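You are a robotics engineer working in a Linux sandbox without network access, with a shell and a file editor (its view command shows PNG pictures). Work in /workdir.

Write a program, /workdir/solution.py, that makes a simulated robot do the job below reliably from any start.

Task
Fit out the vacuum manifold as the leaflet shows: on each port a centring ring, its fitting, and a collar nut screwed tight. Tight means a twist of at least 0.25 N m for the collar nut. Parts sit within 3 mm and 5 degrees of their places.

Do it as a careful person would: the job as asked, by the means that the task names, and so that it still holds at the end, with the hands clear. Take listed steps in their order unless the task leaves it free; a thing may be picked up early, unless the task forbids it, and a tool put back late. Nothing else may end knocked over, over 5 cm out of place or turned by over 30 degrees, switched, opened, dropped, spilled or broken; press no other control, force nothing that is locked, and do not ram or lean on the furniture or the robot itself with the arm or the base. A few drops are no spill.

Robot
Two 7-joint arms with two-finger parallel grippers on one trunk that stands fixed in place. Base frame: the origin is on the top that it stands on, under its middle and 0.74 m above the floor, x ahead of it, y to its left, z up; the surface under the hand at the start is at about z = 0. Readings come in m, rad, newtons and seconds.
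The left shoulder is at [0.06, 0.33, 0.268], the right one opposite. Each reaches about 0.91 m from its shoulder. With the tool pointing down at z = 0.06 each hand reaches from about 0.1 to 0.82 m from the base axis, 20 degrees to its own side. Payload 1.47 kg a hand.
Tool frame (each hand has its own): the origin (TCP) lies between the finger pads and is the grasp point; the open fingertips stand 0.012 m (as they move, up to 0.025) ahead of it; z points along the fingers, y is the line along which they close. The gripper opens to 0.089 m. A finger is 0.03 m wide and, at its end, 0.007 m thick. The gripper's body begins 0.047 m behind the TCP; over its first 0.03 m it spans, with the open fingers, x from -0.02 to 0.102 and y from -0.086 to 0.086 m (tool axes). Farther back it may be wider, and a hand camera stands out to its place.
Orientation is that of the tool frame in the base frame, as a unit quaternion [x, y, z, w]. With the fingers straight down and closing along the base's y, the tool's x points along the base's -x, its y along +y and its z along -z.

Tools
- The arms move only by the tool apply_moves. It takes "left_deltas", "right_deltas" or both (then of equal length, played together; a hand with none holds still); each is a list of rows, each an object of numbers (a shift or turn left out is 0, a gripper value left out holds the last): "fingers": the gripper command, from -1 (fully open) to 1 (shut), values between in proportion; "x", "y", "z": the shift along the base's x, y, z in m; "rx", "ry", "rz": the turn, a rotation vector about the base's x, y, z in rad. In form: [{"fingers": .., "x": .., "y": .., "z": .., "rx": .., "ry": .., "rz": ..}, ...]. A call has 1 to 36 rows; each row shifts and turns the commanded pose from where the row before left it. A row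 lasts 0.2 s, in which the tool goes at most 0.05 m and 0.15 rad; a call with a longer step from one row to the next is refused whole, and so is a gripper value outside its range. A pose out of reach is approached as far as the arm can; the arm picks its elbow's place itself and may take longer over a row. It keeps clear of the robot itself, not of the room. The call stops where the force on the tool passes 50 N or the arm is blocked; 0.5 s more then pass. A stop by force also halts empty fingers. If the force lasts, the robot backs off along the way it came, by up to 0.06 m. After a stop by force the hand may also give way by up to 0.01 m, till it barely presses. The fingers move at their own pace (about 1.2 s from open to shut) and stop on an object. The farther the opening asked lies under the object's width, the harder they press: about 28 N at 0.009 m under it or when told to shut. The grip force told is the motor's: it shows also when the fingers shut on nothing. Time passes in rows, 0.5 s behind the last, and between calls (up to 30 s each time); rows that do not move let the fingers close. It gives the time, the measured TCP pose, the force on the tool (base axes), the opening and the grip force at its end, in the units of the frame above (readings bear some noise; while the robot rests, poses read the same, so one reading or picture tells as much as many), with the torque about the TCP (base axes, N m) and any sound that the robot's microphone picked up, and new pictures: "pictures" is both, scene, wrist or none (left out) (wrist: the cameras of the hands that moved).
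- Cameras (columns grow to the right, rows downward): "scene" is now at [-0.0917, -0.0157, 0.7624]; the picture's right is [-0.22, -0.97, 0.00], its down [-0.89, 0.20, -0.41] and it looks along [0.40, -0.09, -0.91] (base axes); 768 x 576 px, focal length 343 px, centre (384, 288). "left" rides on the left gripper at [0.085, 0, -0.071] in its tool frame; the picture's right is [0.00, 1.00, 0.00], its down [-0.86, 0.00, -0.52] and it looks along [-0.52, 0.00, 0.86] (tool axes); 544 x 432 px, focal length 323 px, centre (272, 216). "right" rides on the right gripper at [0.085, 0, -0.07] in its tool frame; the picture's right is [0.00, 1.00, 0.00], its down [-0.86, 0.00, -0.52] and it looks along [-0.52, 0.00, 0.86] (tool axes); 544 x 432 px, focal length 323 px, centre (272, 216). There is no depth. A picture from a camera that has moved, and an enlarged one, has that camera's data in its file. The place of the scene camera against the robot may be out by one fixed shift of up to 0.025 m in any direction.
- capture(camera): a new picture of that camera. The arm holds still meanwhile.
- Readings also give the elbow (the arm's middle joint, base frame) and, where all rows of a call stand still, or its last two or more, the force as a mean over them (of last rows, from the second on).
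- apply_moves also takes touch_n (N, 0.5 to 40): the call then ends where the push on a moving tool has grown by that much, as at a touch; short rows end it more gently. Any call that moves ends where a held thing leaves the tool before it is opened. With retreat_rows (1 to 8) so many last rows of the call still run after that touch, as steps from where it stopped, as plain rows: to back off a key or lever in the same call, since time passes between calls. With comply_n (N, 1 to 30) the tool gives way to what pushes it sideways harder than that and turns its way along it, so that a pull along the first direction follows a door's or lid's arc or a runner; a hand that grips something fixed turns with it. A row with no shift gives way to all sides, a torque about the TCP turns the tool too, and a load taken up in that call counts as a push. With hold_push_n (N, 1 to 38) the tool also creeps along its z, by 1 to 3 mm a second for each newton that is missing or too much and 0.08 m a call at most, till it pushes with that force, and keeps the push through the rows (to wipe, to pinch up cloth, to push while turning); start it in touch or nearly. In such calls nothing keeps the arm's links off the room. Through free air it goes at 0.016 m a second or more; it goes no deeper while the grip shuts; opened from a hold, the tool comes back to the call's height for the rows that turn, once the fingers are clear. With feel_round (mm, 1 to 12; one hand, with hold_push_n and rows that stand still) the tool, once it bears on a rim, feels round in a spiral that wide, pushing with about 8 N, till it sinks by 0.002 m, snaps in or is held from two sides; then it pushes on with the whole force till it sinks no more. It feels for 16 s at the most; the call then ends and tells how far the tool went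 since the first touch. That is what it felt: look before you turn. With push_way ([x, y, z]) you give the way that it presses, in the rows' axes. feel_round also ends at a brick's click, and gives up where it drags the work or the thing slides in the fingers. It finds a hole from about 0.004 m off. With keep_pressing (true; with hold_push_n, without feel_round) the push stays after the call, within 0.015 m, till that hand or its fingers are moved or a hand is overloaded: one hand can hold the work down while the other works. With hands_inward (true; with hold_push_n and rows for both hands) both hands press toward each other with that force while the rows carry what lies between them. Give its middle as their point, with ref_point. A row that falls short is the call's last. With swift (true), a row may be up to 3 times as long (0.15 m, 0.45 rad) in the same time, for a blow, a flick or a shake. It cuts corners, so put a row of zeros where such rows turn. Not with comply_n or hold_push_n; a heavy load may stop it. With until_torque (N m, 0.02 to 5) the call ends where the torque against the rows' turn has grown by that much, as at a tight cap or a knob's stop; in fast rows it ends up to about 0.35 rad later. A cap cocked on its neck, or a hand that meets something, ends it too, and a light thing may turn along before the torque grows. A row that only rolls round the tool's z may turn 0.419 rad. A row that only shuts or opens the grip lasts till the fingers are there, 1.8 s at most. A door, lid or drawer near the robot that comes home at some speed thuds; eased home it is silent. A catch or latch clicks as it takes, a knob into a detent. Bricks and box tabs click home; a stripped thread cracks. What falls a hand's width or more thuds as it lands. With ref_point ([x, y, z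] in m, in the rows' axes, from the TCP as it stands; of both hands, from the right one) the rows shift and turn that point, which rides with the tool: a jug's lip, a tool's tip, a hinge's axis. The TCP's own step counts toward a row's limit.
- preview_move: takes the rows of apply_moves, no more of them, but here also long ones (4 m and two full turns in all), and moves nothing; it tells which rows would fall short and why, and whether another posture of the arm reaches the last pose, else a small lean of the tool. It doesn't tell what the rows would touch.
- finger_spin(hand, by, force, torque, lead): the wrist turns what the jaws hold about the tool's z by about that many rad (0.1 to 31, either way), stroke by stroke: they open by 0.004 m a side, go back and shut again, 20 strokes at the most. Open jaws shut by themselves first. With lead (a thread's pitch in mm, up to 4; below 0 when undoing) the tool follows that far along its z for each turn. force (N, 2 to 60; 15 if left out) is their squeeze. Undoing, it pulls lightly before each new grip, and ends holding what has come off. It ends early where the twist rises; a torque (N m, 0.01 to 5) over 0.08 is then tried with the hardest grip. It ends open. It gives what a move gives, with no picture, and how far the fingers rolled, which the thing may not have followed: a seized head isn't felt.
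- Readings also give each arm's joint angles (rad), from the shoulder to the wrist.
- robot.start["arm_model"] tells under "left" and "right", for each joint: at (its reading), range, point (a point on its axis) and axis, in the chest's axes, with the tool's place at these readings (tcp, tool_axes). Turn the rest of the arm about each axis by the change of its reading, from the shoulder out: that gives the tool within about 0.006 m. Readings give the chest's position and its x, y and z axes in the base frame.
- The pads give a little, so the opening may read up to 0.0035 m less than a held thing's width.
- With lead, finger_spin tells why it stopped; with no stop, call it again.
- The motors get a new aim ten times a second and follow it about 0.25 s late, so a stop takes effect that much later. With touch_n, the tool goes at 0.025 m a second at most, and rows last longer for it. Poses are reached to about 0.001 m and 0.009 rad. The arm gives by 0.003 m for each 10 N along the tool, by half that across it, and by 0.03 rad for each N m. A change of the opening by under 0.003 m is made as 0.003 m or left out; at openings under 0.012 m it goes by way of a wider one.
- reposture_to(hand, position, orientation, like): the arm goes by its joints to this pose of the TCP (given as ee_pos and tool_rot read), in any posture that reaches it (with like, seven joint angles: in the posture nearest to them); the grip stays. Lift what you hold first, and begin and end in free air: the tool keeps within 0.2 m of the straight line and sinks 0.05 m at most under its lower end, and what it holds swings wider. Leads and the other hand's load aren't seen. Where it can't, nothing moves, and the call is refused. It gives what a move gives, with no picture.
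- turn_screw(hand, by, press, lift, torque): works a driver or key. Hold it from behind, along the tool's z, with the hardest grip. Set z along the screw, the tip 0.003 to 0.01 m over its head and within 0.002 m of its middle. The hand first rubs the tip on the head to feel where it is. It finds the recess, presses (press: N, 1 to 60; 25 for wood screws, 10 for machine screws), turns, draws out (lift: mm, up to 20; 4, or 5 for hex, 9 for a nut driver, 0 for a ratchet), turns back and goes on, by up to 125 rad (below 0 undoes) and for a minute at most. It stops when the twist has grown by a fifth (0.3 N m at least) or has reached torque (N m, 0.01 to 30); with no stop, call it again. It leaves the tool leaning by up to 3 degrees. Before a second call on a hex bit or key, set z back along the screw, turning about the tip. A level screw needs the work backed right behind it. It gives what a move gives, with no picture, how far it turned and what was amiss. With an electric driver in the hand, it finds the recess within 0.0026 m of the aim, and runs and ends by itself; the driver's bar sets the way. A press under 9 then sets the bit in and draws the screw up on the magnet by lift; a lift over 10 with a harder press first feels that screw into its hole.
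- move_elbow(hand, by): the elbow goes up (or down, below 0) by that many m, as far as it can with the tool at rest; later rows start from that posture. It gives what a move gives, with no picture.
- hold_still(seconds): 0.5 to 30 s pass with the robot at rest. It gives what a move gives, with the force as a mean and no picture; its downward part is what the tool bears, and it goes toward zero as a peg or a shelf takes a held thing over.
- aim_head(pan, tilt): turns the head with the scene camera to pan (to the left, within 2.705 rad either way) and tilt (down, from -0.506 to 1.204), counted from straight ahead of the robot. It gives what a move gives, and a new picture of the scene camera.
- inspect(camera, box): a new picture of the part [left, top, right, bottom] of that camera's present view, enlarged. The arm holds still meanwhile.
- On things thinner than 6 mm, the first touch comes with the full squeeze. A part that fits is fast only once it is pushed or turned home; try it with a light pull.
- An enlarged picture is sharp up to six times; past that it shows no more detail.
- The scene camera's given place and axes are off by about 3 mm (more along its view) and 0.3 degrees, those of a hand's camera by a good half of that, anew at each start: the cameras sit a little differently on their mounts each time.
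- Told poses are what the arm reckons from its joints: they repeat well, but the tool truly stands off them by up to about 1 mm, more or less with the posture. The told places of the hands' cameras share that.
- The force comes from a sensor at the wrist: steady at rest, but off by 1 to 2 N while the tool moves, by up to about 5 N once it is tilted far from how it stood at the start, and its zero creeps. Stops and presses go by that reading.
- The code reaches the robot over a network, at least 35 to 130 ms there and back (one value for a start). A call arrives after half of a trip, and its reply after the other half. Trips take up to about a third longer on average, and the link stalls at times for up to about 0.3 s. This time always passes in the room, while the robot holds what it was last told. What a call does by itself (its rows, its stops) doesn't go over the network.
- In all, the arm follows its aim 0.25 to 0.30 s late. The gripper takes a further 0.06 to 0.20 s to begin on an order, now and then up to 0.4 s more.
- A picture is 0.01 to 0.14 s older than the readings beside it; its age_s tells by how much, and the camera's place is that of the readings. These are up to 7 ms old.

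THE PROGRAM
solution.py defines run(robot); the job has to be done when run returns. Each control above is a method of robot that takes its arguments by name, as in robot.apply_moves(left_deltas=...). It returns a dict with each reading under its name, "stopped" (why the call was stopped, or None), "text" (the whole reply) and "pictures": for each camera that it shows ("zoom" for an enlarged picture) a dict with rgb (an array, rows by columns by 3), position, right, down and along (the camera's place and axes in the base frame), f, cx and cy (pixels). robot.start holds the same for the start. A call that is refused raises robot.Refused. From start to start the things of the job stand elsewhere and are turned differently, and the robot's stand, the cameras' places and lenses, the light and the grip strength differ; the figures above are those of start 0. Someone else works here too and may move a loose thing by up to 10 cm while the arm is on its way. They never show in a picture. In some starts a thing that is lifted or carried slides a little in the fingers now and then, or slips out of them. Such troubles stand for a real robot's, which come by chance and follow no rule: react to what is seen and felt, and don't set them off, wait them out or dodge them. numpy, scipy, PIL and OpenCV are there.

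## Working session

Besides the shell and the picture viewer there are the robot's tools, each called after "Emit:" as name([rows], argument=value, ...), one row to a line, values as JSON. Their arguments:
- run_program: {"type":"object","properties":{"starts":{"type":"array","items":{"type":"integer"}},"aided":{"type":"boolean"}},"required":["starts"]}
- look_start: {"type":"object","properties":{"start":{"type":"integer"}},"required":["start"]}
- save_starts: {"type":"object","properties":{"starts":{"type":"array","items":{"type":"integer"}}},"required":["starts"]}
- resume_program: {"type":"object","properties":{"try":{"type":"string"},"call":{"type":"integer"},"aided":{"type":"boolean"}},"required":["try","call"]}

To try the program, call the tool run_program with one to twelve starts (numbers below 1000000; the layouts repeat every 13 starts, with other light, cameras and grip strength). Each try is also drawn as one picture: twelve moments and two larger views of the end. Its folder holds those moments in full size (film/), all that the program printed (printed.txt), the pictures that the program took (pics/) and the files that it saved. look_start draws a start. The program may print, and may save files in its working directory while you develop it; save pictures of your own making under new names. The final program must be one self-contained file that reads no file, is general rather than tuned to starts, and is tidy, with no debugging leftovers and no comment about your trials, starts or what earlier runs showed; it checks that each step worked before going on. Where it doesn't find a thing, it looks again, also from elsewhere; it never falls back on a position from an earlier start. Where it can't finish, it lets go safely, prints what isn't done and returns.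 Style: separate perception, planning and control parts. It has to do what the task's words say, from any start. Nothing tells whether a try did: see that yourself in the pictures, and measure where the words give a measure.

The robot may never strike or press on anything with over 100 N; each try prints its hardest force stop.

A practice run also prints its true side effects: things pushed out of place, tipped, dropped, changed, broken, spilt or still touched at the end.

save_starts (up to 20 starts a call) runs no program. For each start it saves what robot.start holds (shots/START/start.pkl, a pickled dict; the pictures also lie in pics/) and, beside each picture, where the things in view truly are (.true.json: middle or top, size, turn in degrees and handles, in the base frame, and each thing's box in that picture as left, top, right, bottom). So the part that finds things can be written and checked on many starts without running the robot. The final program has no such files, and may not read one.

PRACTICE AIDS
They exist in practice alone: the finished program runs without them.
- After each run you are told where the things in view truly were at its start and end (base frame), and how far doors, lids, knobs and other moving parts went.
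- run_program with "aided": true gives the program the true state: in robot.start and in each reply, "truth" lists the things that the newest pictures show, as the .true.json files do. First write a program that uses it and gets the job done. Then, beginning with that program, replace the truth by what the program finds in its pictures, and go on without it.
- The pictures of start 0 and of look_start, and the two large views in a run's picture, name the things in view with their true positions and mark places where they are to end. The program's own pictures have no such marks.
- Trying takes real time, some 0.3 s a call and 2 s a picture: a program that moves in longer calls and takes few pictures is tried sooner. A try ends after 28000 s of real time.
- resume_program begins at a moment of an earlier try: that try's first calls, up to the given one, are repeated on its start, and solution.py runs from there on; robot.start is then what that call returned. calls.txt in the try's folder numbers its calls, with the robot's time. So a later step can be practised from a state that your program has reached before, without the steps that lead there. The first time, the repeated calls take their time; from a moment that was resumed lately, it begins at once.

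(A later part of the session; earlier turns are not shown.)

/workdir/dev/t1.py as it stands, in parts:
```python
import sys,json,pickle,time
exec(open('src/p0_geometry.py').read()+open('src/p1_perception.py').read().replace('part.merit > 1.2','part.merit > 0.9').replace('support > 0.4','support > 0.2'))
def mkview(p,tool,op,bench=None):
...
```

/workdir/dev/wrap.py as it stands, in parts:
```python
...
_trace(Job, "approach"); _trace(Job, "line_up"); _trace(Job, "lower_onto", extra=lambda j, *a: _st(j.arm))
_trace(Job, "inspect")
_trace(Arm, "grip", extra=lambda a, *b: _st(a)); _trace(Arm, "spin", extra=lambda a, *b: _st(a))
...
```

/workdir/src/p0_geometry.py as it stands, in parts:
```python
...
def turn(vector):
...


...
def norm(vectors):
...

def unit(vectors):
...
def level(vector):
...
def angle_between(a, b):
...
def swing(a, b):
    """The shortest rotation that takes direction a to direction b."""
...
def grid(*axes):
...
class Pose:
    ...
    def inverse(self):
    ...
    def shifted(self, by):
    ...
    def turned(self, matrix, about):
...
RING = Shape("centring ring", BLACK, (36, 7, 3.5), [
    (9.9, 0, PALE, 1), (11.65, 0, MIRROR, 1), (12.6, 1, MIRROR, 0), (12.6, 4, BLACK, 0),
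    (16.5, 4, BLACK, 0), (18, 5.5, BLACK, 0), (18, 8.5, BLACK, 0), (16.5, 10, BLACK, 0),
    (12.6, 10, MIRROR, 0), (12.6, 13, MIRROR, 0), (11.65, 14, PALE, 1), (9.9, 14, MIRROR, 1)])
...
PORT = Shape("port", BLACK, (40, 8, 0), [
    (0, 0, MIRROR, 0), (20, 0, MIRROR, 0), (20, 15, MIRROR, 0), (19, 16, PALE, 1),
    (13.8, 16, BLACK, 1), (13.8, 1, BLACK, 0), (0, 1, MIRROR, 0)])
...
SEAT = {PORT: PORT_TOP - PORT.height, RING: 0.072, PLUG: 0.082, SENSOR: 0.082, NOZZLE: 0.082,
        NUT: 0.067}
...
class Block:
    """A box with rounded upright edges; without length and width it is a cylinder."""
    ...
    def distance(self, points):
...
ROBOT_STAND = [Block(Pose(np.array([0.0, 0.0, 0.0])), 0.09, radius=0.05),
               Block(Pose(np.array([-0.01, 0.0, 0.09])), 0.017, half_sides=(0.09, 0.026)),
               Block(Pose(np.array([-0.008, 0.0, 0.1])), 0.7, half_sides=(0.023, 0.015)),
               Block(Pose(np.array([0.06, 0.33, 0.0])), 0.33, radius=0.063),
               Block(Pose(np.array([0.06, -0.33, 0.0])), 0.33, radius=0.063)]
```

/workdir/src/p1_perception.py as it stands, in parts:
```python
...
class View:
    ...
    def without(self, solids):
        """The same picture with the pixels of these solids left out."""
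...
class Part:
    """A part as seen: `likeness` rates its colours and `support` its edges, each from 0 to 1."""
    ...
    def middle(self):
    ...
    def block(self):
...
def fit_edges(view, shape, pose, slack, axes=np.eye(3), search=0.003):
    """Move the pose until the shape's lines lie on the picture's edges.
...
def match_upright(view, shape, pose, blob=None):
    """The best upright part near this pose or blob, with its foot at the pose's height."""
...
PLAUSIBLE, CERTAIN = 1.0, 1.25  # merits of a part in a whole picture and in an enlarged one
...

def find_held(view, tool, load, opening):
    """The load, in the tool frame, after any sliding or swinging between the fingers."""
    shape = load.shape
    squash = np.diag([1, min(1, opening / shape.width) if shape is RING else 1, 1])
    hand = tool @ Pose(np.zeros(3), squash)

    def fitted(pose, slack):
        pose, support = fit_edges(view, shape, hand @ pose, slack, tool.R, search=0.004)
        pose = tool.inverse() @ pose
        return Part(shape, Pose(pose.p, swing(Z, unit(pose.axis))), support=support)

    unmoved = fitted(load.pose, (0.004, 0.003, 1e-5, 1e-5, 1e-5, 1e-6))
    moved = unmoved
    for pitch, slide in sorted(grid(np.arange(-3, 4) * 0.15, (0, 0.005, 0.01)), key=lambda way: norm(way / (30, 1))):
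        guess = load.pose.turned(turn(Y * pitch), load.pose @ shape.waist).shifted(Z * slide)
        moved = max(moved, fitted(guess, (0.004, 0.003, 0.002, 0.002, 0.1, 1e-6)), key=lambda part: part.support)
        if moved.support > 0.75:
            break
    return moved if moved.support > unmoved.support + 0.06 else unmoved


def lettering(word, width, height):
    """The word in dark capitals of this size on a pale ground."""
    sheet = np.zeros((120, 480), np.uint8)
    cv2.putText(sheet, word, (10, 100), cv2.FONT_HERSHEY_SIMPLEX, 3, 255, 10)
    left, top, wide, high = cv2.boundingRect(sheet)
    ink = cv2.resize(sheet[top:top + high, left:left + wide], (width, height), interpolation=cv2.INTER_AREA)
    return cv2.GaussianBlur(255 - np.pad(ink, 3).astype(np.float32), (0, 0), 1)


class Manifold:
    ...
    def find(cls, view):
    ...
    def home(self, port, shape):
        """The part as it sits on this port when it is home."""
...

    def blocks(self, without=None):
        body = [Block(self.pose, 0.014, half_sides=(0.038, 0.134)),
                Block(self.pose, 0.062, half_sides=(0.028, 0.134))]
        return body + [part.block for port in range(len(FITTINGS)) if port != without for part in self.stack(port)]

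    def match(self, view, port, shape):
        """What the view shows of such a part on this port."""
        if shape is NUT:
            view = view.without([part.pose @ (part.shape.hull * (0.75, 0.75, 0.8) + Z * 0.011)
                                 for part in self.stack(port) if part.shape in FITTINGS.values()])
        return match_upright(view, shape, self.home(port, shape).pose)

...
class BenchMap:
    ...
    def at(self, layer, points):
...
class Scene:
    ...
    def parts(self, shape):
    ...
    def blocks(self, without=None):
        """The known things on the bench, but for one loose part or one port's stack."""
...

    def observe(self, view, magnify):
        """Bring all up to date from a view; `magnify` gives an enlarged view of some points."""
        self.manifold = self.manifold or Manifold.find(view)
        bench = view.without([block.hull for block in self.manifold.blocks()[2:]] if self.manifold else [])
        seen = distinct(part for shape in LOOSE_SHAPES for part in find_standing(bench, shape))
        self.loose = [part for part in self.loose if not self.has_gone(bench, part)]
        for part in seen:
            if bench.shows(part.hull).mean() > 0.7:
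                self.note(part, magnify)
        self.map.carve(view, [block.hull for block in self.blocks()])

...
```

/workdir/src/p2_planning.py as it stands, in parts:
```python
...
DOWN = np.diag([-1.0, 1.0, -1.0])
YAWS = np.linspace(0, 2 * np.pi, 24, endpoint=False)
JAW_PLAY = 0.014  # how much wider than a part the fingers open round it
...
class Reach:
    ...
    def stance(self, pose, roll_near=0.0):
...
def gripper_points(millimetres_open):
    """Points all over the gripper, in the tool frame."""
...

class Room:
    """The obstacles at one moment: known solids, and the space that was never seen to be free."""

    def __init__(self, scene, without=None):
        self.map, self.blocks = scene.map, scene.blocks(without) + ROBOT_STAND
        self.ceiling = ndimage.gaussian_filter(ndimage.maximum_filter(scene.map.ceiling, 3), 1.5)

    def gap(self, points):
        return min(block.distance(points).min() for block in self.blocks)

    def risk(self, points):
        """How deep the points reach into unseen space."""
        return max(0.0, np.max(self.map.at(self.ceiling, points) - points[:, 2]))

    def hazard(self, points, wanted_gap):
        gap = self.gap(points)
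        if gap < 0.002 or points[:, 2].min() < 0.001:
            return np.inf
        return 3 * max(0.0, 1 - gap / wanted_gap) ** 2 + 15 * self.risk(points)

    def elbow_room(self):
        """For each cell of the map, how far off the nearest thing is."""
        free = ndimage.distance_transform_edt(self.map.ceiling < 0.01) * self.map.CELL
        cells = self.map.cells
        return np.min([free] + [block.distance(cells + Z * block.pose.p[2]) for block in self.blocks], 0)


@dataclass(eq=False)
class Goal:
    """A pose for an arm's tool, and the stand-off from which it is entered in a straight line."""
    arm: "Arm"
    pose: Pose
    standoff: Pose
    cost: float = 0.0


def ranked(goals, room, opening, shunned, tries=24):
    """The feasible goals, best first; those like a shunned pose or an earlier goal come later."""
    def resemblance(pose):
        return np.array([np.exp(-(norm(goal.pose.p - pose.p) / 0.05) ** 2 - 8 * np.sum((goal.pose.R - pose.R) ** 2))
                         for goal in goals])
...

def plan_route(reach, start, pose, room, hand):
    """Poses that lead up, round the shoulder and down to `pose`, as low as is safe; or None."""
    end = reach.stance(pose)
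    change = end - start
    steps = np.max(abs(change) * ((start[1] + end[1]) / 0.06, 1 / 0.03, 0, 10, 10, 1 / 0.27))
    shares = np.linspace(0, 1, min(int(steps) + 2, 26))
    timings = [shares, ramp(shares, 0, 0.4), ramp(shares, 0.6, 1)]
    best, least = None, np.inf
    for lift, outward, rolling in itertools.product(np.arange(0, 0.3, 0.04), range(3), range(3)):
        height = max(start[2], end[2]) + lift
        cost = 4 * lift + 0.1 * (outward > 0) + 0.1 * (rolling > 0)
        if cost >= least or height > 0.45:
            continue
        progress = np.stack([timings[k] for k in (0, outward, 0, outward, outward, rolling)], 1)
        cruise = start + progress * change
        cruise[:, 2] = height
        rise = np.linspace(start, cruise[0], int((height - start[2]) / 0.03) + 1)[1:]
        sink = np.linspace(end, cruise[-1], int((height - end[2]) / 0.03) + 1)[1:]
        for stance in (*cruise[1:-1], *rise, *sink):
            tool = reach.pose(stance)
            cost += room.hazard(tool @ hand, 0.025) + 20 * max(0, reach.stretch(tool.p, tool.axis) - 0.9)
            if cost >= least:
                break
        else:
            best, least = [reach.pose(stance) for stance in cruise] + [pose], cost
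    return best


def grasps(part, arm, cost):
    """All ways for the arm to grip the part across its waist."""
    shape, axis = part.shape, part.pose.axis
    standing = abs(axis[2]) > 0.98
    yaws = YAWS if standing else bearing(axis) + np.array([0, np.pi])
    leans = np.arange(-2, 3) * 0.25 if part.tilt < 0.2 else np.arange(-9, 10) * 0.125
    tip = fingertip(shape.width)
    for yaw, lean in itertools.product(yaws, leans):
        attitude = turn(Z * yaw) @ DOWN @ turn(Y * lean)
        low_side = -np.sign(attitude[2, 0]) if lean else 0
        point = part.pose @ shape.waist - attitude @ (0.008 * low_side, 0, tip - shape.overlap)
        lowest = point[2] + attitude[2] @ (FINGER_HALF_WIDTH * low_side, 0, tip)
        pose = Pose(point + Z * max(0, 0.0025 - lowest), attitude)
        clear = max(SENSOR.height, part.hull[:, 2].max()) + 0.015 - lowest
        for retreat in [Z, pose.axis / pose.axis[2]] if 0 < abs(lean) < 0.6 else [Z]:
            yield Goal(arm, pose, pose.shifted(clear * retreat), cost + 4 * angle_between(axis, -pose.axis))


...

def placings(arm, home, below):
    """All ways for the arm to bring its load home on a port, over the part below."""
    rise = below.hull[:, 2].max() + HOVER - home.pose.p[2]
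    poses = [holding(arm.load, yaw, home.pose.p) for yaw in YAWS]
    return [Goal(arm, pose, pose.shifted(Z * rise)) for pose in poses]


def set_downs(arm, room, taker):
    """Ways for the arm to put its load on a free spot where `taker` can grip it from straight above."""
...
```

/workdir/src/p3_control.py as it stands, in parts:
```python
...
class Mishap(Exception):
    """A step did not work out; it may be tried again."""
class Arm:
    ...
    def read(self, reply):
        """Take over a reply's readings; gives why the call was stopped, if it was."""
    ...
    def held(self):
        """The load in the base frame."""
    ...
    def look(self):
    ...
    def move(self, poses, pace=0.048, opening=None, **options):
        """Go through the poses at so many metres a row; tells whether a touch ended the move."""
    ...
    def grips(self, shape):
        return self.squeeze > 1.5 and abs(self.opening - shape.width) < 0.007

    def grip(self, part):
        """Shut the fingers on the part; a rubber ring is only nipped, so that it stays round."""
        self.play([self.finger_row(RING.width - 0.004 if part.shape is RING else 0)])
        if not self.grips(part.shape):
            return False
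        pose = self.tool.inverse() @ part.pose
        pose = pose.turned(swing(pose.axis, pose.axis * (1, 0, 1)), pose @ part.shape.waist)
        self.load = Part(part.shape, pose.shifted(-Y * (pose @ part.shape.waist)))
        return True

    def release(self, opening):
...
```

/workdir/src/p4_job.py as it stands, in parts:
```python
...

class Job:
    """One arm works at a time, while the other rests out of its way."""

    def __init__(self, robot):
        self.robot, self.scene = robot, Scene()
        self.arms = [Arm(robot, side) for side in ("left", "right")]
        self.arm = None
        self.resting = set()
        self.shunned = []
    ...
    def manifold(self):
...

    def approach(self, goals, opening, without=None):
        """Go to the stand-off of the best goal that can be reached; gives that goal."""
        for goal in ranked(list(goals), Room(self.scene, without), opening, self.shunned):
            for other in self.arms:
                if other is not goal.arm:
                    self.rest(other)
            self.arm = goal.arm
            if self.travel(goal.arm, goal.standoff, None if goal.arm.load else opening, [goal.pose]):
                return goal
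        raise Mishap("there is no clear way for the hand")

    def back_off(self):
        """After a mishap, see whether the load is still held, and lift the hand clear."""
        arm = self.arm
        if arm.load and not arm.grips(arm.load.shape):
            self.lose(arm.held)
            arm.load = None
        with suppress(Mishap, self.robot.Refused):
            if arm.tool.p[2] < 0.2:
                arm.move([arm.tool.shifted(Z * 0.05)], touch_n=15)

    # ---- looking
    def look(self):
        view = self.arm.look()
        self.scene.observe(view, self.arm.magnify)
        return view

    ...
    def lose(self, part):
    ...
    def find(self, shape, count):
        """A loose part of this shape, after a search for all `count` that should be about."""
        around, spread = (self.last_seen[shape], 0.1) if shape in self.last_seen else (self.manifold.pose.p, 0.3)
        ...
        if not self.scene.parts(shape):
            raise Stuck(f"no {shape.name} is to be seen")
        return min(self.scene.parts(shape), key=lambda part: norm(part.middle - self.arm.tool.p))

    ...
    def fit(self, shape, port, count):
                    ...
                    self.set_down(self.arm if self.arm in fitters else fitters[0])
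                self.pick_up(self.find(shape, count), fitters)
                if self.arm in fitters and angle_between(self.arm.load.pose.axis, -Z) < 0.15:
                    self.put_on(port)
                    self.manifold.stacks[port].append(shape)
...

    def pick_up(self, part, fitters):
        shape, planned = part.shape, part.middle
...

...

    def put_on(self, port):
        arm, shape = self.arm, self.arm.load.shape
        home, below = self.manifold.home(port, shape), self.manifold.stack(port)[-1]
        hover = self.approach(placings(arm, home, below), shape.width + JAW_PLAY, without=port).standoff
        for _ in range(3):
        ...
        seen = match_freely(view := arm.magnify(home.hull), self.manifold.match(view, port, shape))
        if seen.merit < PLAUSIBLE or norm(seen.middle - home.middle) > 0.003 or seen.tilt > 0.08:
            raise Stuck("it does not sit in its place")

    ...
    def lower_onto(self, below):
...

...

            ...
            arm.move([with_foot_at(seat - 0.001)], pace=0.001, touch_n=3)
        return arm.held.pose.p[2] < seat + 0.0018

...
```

View /workdir/view/a.png

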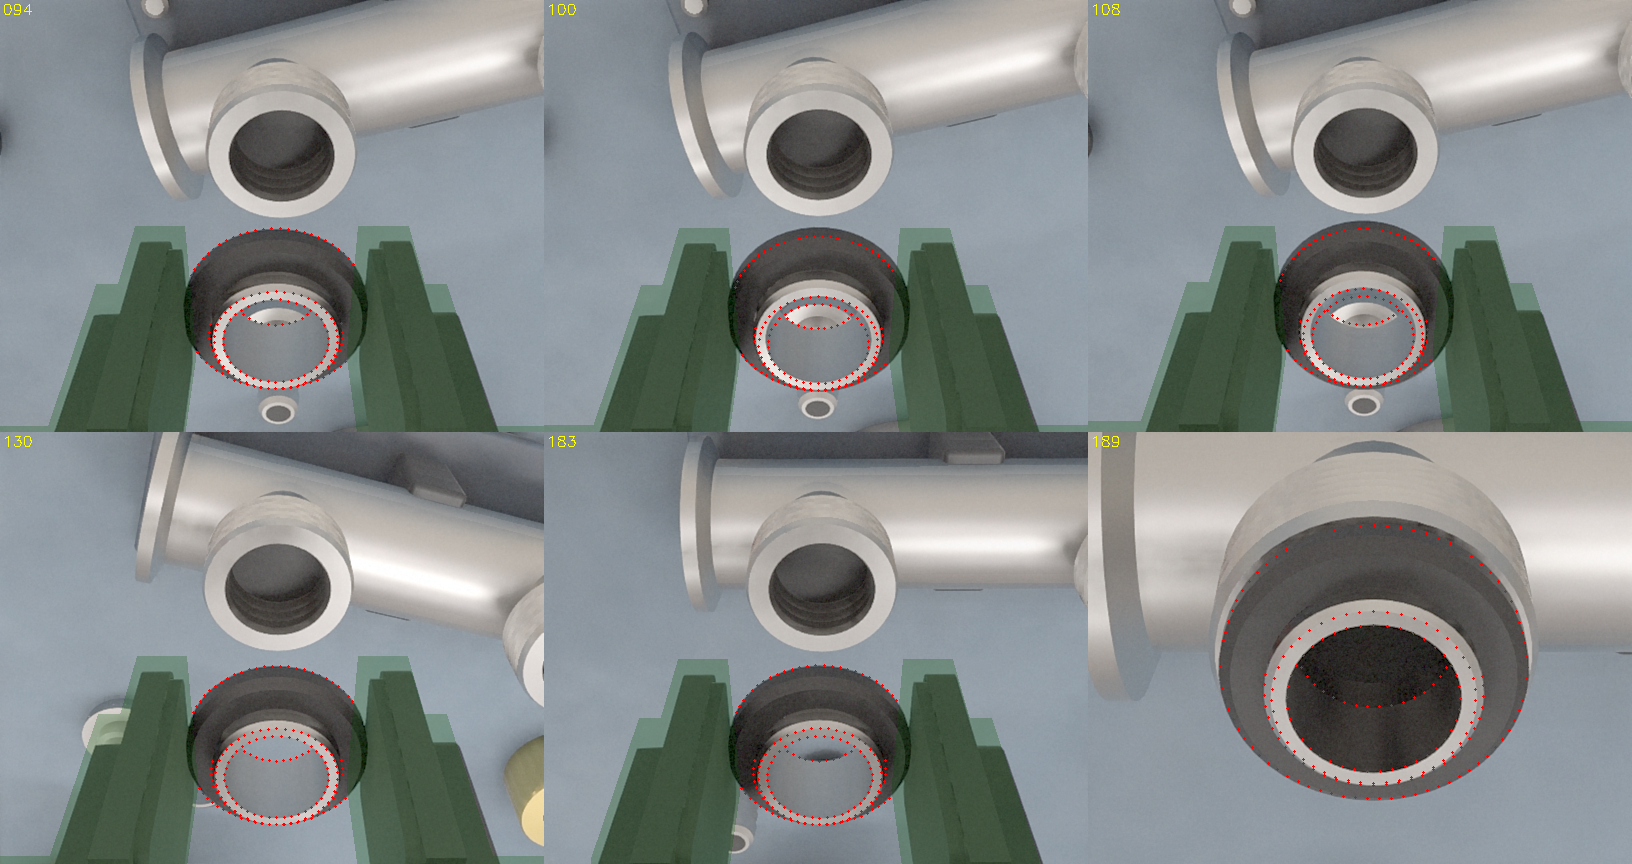

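```bash
cd /workdir && cat > dev/ed.py <<'EOF'
class Ed:
    def __init__(s,f): s.f='/workdir/src/'+f; s.s=open(s.f).read()
    def rep(s,a,b):
        assert s.s.count(a)==1,(s.s.count(a),a); s.s=s.s.replace(a,b); s.save()
    def between(s,a,b,new):
        assert s.s.count(a)==1,(s.s.count(a),a); i=s.s.index(a); j=s.s.index(b,i+1) if b else len(s.s); s.s=s.s[:i]+new+s.s[j:]; s.save()
    def save(s): open(s.f,'w').write(s.s)
G,P,N,C,J=(Ed(f) for f in('p0_geometry.py','p1_perception.py','p2_planning.py','p3_control.py','p4_job.py'))
EOF
python3 - <<'EOF'
exec(open('/workdir/dev/ed.py').read())
P.between('def find_held','def lettering','''def find_held(view, tool, load, opening):
    """The load, in the tool frame, after any sliding or swinging between the fingers."""
    shape = load.shape
    squash = max(0.0, 1 - (opening + 0.0013) / shape.width) if shape is RING else 0.0
    hand = tool @ Pose(np.zeros(3), np.diag([1 + 0.6 * squash, 1 - squash, 1]))

    def fitted(pose, slack):
        pose, support = fit_edges(view, shape, hand @ pose, slack, tool.R, search=0.004)
        pose = tool.inverse() @ pose
        return Part(shape, Pose(pose.p, swing(Z, unit(pose.axis))), support=support)

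    moved = Part(shape, load.pose, support=0.0)
    for pitch, slide in sorted(grid(np.arange(-3, 4) * 0.15, (0, 0.005, 0.01)), key=lambda way: norm(way / (30, 1))):
        guess = load.pose.turned(turn(Y * pitch), load.pose @ shape.waist).shifted(Z * slide)
        moved = max(moved, fitted(guess, (0.004, 0.003, 0.002, 0.002, 0.1, 1e-6)), key=lambda part: part.support)
        if moved.support > 0.8:
            break
    if abs(moved.middle[2] - load.middle[2]) > 0.002 or angle_between(moved.pose.axis, load.pose.axis) > 0.04:
        return moved
    start = load.pose.shifted(level(moved.middle - load.middle))
    return fitted(start, (0.004, 0.003, 1e-6, 1e-6, 1e-6, 1e-6))


''')
P.between('    def blocks(self, without=None):\n        body','    def match(self','''    def body(self):
        return [Block(self.pose, 0.02, half_sides=(0.038, 0.134)), Block(self.pose, 0.062, half_sides=(0.028, 0.134))]

    def towers(self):
        """Each port's number with a block round all that stands on it."""
        return [(port, Block(Pose(level(self.home(port, PORT).middle)), max(SEAT[shape] + shape.height for shape in stack),
                             max(shape.radius for shape in stack))) for port, stack in enumerate(self.stacks)]

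''')
P.between('    def blocks(self, without=None):\n        """The known','    def observe','''    def blocks(self):
        """The known things on the bench: each block, after the loose part or the port that it is."""
        fixed = [(None, block) for block in self.manifold.body()] + self.manifold.towers() if self.manifold else []
        return fixed + [(part, part.block) for part in self.loose]

''')
P.rep('[block.hull for block in self.manifold.blocks()[2:]]','[block.hull for _, block in self.manifold.towers()]')
P.rep('[block.hull for block in self.blocks()]','[block.hull for _, block in self.blocks()]')
N.between('class Room:','def plan_route','''class Room:
    """The obstacles at one moment: known solids, and the space that was never seen to be free."""

    def __init__(self, scene):
        self.map, self.blocks = scene.map, scene.blocks() + [(None, block) for block in ROBOT_STAND]
        self.ceiling = ndimage.gaussian_filter(scene.map.ceiling, 1.5)

    def gap(self, points, target=None):
        """How near the points come to a known solid other than the target."""
        return min(block.distance(points).min() for owner, block in self.blocks if target is None or owner != target)

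    def risk(self, points):
        """How deep the points reach into unseen space."""
        return max(0.0, np.max(self.map.at(self.ceiling, points) - points[:, 2]))

    def hazard(self, points, wanted_gap, target=None):
        gap = self.gap(points, target)
        if gap < 0.002 or points[:, 2].min() < 0.001:
            return np.inf
        return 3 * max(0.0, 1 - gap / wanted_gap) ** 2 + 15 * self.risk(points)

    def elbow_room(self):
        """For each cell of the map, how far off the nearest thing is."""
        free = ndimage.distance_transform_edt(self.map.ceiling < 0.01) * self.map.CELL
        cells = self.map.cells
        return np.min([free] + [block.distance(cells + Z * block.pose.p[2]) for _, block in self.blocks], 0)


@dataclass(eq=False)
class Goal:
    """A pose for an arm's tool, entered in a straight line from a stand-off, at a loose part or a port."""
    arm: "Arm"
    pose: Pose
    standoff: Pose
    cost: float = 0.0
    target: object = None


def ranked(goals, room, opening, shunned, tries=24):
    """The feasible goals, best first; those like a shunned pose or an earlier goal come later."""
    hand = gripper_points(round(opening * 1000))
    places, attitudes = np.array([goal.pose.p for goal in goals]), np.array([goal.pose.R for goal in goals])

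    def resemblance(pose):
        return np.exp(-(norm(places - pose.p) / 0.05) ** 2 - 8 * np.sum((attitudes - pose.R) ** 2, (1, 2)))

    def difficulty(goal):
        reach, way = goal.arm.reach, np.linspace(0, goal.standoff.p - goal.pose.p, 4)
        strain = max(reach.strain(goal.pose), reach.strain(goal.standoff))
        if np.isinf(strain):
            return strain
        return (strain + 0.03 * abs(reach.stance(goal.pose)[5] - goal.arm.stance[5])
                + room.hazard((goal.pose @ hand + way[:, None]).reshape(-1, 3), 0.013, goal.target))

    costs = np.array([goal.cost for goal in goals], float) + 2 * sum(resemblance(pose) for pose in shunned)
    rated = set()
    while tries and np.isfinite(costs.min()):
        best = costs.argmin()
        if best in rated:
            yield goals[best]
            costs += resemblance(goals[best].pose)
            costs[best], tries = np.inf, tries - 1
        else:
            rated.add(best)
            costs[best] += difficulty(goals[best])


''')
N.rep('np.arange(-2, 3) * 0.25 if','np.arange(-4, 5) * 0.25 if')
N.rep('cost + 4 * angle_between(axis, -pose.axis))','cost + 4 * angle_between(axis, -pose.axis), part)')
N.rep('if 0 < abs(lean) < 0.6 else','if lean else')
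N.rep('def placings(arm, home, below):','def placings(arm, port, home, below):')
N.rep('pose.shifted(Z * rise))','pose.shifted(Z * rise), target=port)')
N.rep('2 * np.pi, 24,','2 * np.pi, 36,')
C.rep('self.squeeze > 1.5','self.squeeze > 0.8')
C.rep('RING.width - 0.004 ','RING.width - 0.0045 ')
J.rep('def approach(self, goals, opening, without=None):','def approach(self, goals, opening):')
J.rep('Room(self.scene, without), opening','Room(self.scene), opening')
J.rep('raise Mishap("there is no clear way for the hand")','raise NoWay("there is no clear way for the hand")')
J.rep('''class Job:''','''class NoWay(Mishap):
    """No hand can get to a goal."""


class Job:''')
J.rep('''        if arm.load and not arm.grips(arm.load.shape):
            self.lose(arm.held)
            arm.load = None
''','''        if arm.load and not arm.grips(arm.load.shape):
            if find_held(arm.look(), arm.tool, arm.load, arm.opening).support < 0.7:
                self.lose(arm.held)
                arm.load = None
''')
J.rep('"""A loose part of this shape, after','"""The loose parts of this shape, after')
J.rep('return min(self.scene.parts(shape), key=lambda part: norm(part.middle - self.arm.tool.p))','return self.scene.parts(shape)')
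J.rep('''                self.pick_up(self.find(shape, count), fitters)
                if self.arm in fitters and angle_between(self.arm.load.pose.axis, -Z) < 0.15:
''','''                parts = self.find(shape, count)
                try:
                    self.pick_up(parts, fitters)
                except NoWay:
                    self.pick_up([self.neighbour(parts)], fitters)
                load = self.arm.load
                if self.arm in fitters and load.shape is shape and angle_between(load.pose.axis, -Z) < 0.15:
''')
J.between('    def pick_up','    def put_on','''    def neighbour(self, parts):
        """The loose part that stands nearest to one of these, and so in the fingers' way."""
        gaps = {other: min(norm(other.middle - part.middle) for part in parts)
                for other in self.scene.loose if other not in parts}
        if min(gaps.values(), default=1) > 0.08:
            raise NoWay("no hand can get at it")
        return min(gaps, key=gaps.get)

    def pick_up(self, parts, fitters):
        """Pick up the handiest of these like parts, with one of the `fitters` if that can be done."""
        shape, planned = parts[0].shape, {part: part.middle for part in parts}
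        opening = shape.width + JAW_PLAY
        goal = self.approach((goal for arm in self.arms for part in parts for goal in grasps(
            part, arm, (arm not in fitters) + 0.15 * (arm is not self.arm) + 0.2 * norm(part.middle - arm.tool.p))), opening)
        arm, part = goal.arm, goal.target
        self.confirm(part, self.look())
        grasp, standoff = (pose.shifted(part.middle - planned[part]) for pose in (goal.pose, goal.standoff))
        if Room(self.scene).gap(grasp @ gripper_points(round(1000 * opening)), part) < 0.001:
            raise Mishap("something is in the fingers' way")
        arm.move([standoff], pace=0.02)
        try:
            if arm.move([grasp], touch_n=5):
                self.shunned.append(grasp)
                raise Mishap("the hand met something on its way down")
            self.confirm(part, arm.look())
            if not arm.grip(part):
                self.shunned.append(grasp)
                arm.release(opening)
                raise Mishap("the fingers did not get hold of it")
            self.scene.loose = [known for known in self.scene.loose if known is not part]
        finally:
            arm.move([standoff], pace=0.02)

    def confirm(self, part, view):
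        """Measure the part anew, as it may have been moved since it was last seen."""
        seen = match_upright(view, part.shape, part.pose)
        if seen.merit < PLAUSIBLE:
            self.lose(part)
            raise Mishap("it is no longer where it was")
        part.pose = seen.pose

    def set_down(self, taker):
        """Put the load on a free spot of the bench, to be gripped afresh."""
        arm = self.arm
        opening = arm.load.shape.width + JAW_PLAY
        goal = self.approach(set_downs(arm, Room(self.scene), taker), opening)
        if not arm.move([goal.pose.shifted(Z * 0.006)], touch_n=4):
            arm.move([goal.pose.shifted(-Z * 0.001)], pace=0.0015, touch_n=3)
        self.lose(arm.held)
        arm.release(opening)
        arm.move([goal.standoff], pace=0.02)
        self.look()

''')
J.rep('placings(arm, home, below), shape.width + JAW_PLAY, without=port)','placings(arm, port, home, below), shape.width + JAW_PLAY)')
J.rep('seat + 0.0018','seat + 0.0025')
J.rep('''                arm.move([arm.tool.shifted(Z * 0.05)], touch_n=15)
''','''                arm.move([arm.tool.shifted(-0.05 * arm.tool.axis)], touch_n=15)
            self.look()
''')
J.rep('''        view = self.arm.look()
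''','''        view = self.arm.look().without([self.arm.held.hull] if self.arm.load else [])
''')
J.rep('norm(seen.middle - home.middle) > 0.003','norm(seen.middle - home.middle) > 0.005')
EOF
sed -i 's/^_trace(Job, "inspect")/_trace(Job, "inspect"); _trace(Job, "confirm")/' dev/wrap.py; bash build.sh
```

```text
1512 lines
```

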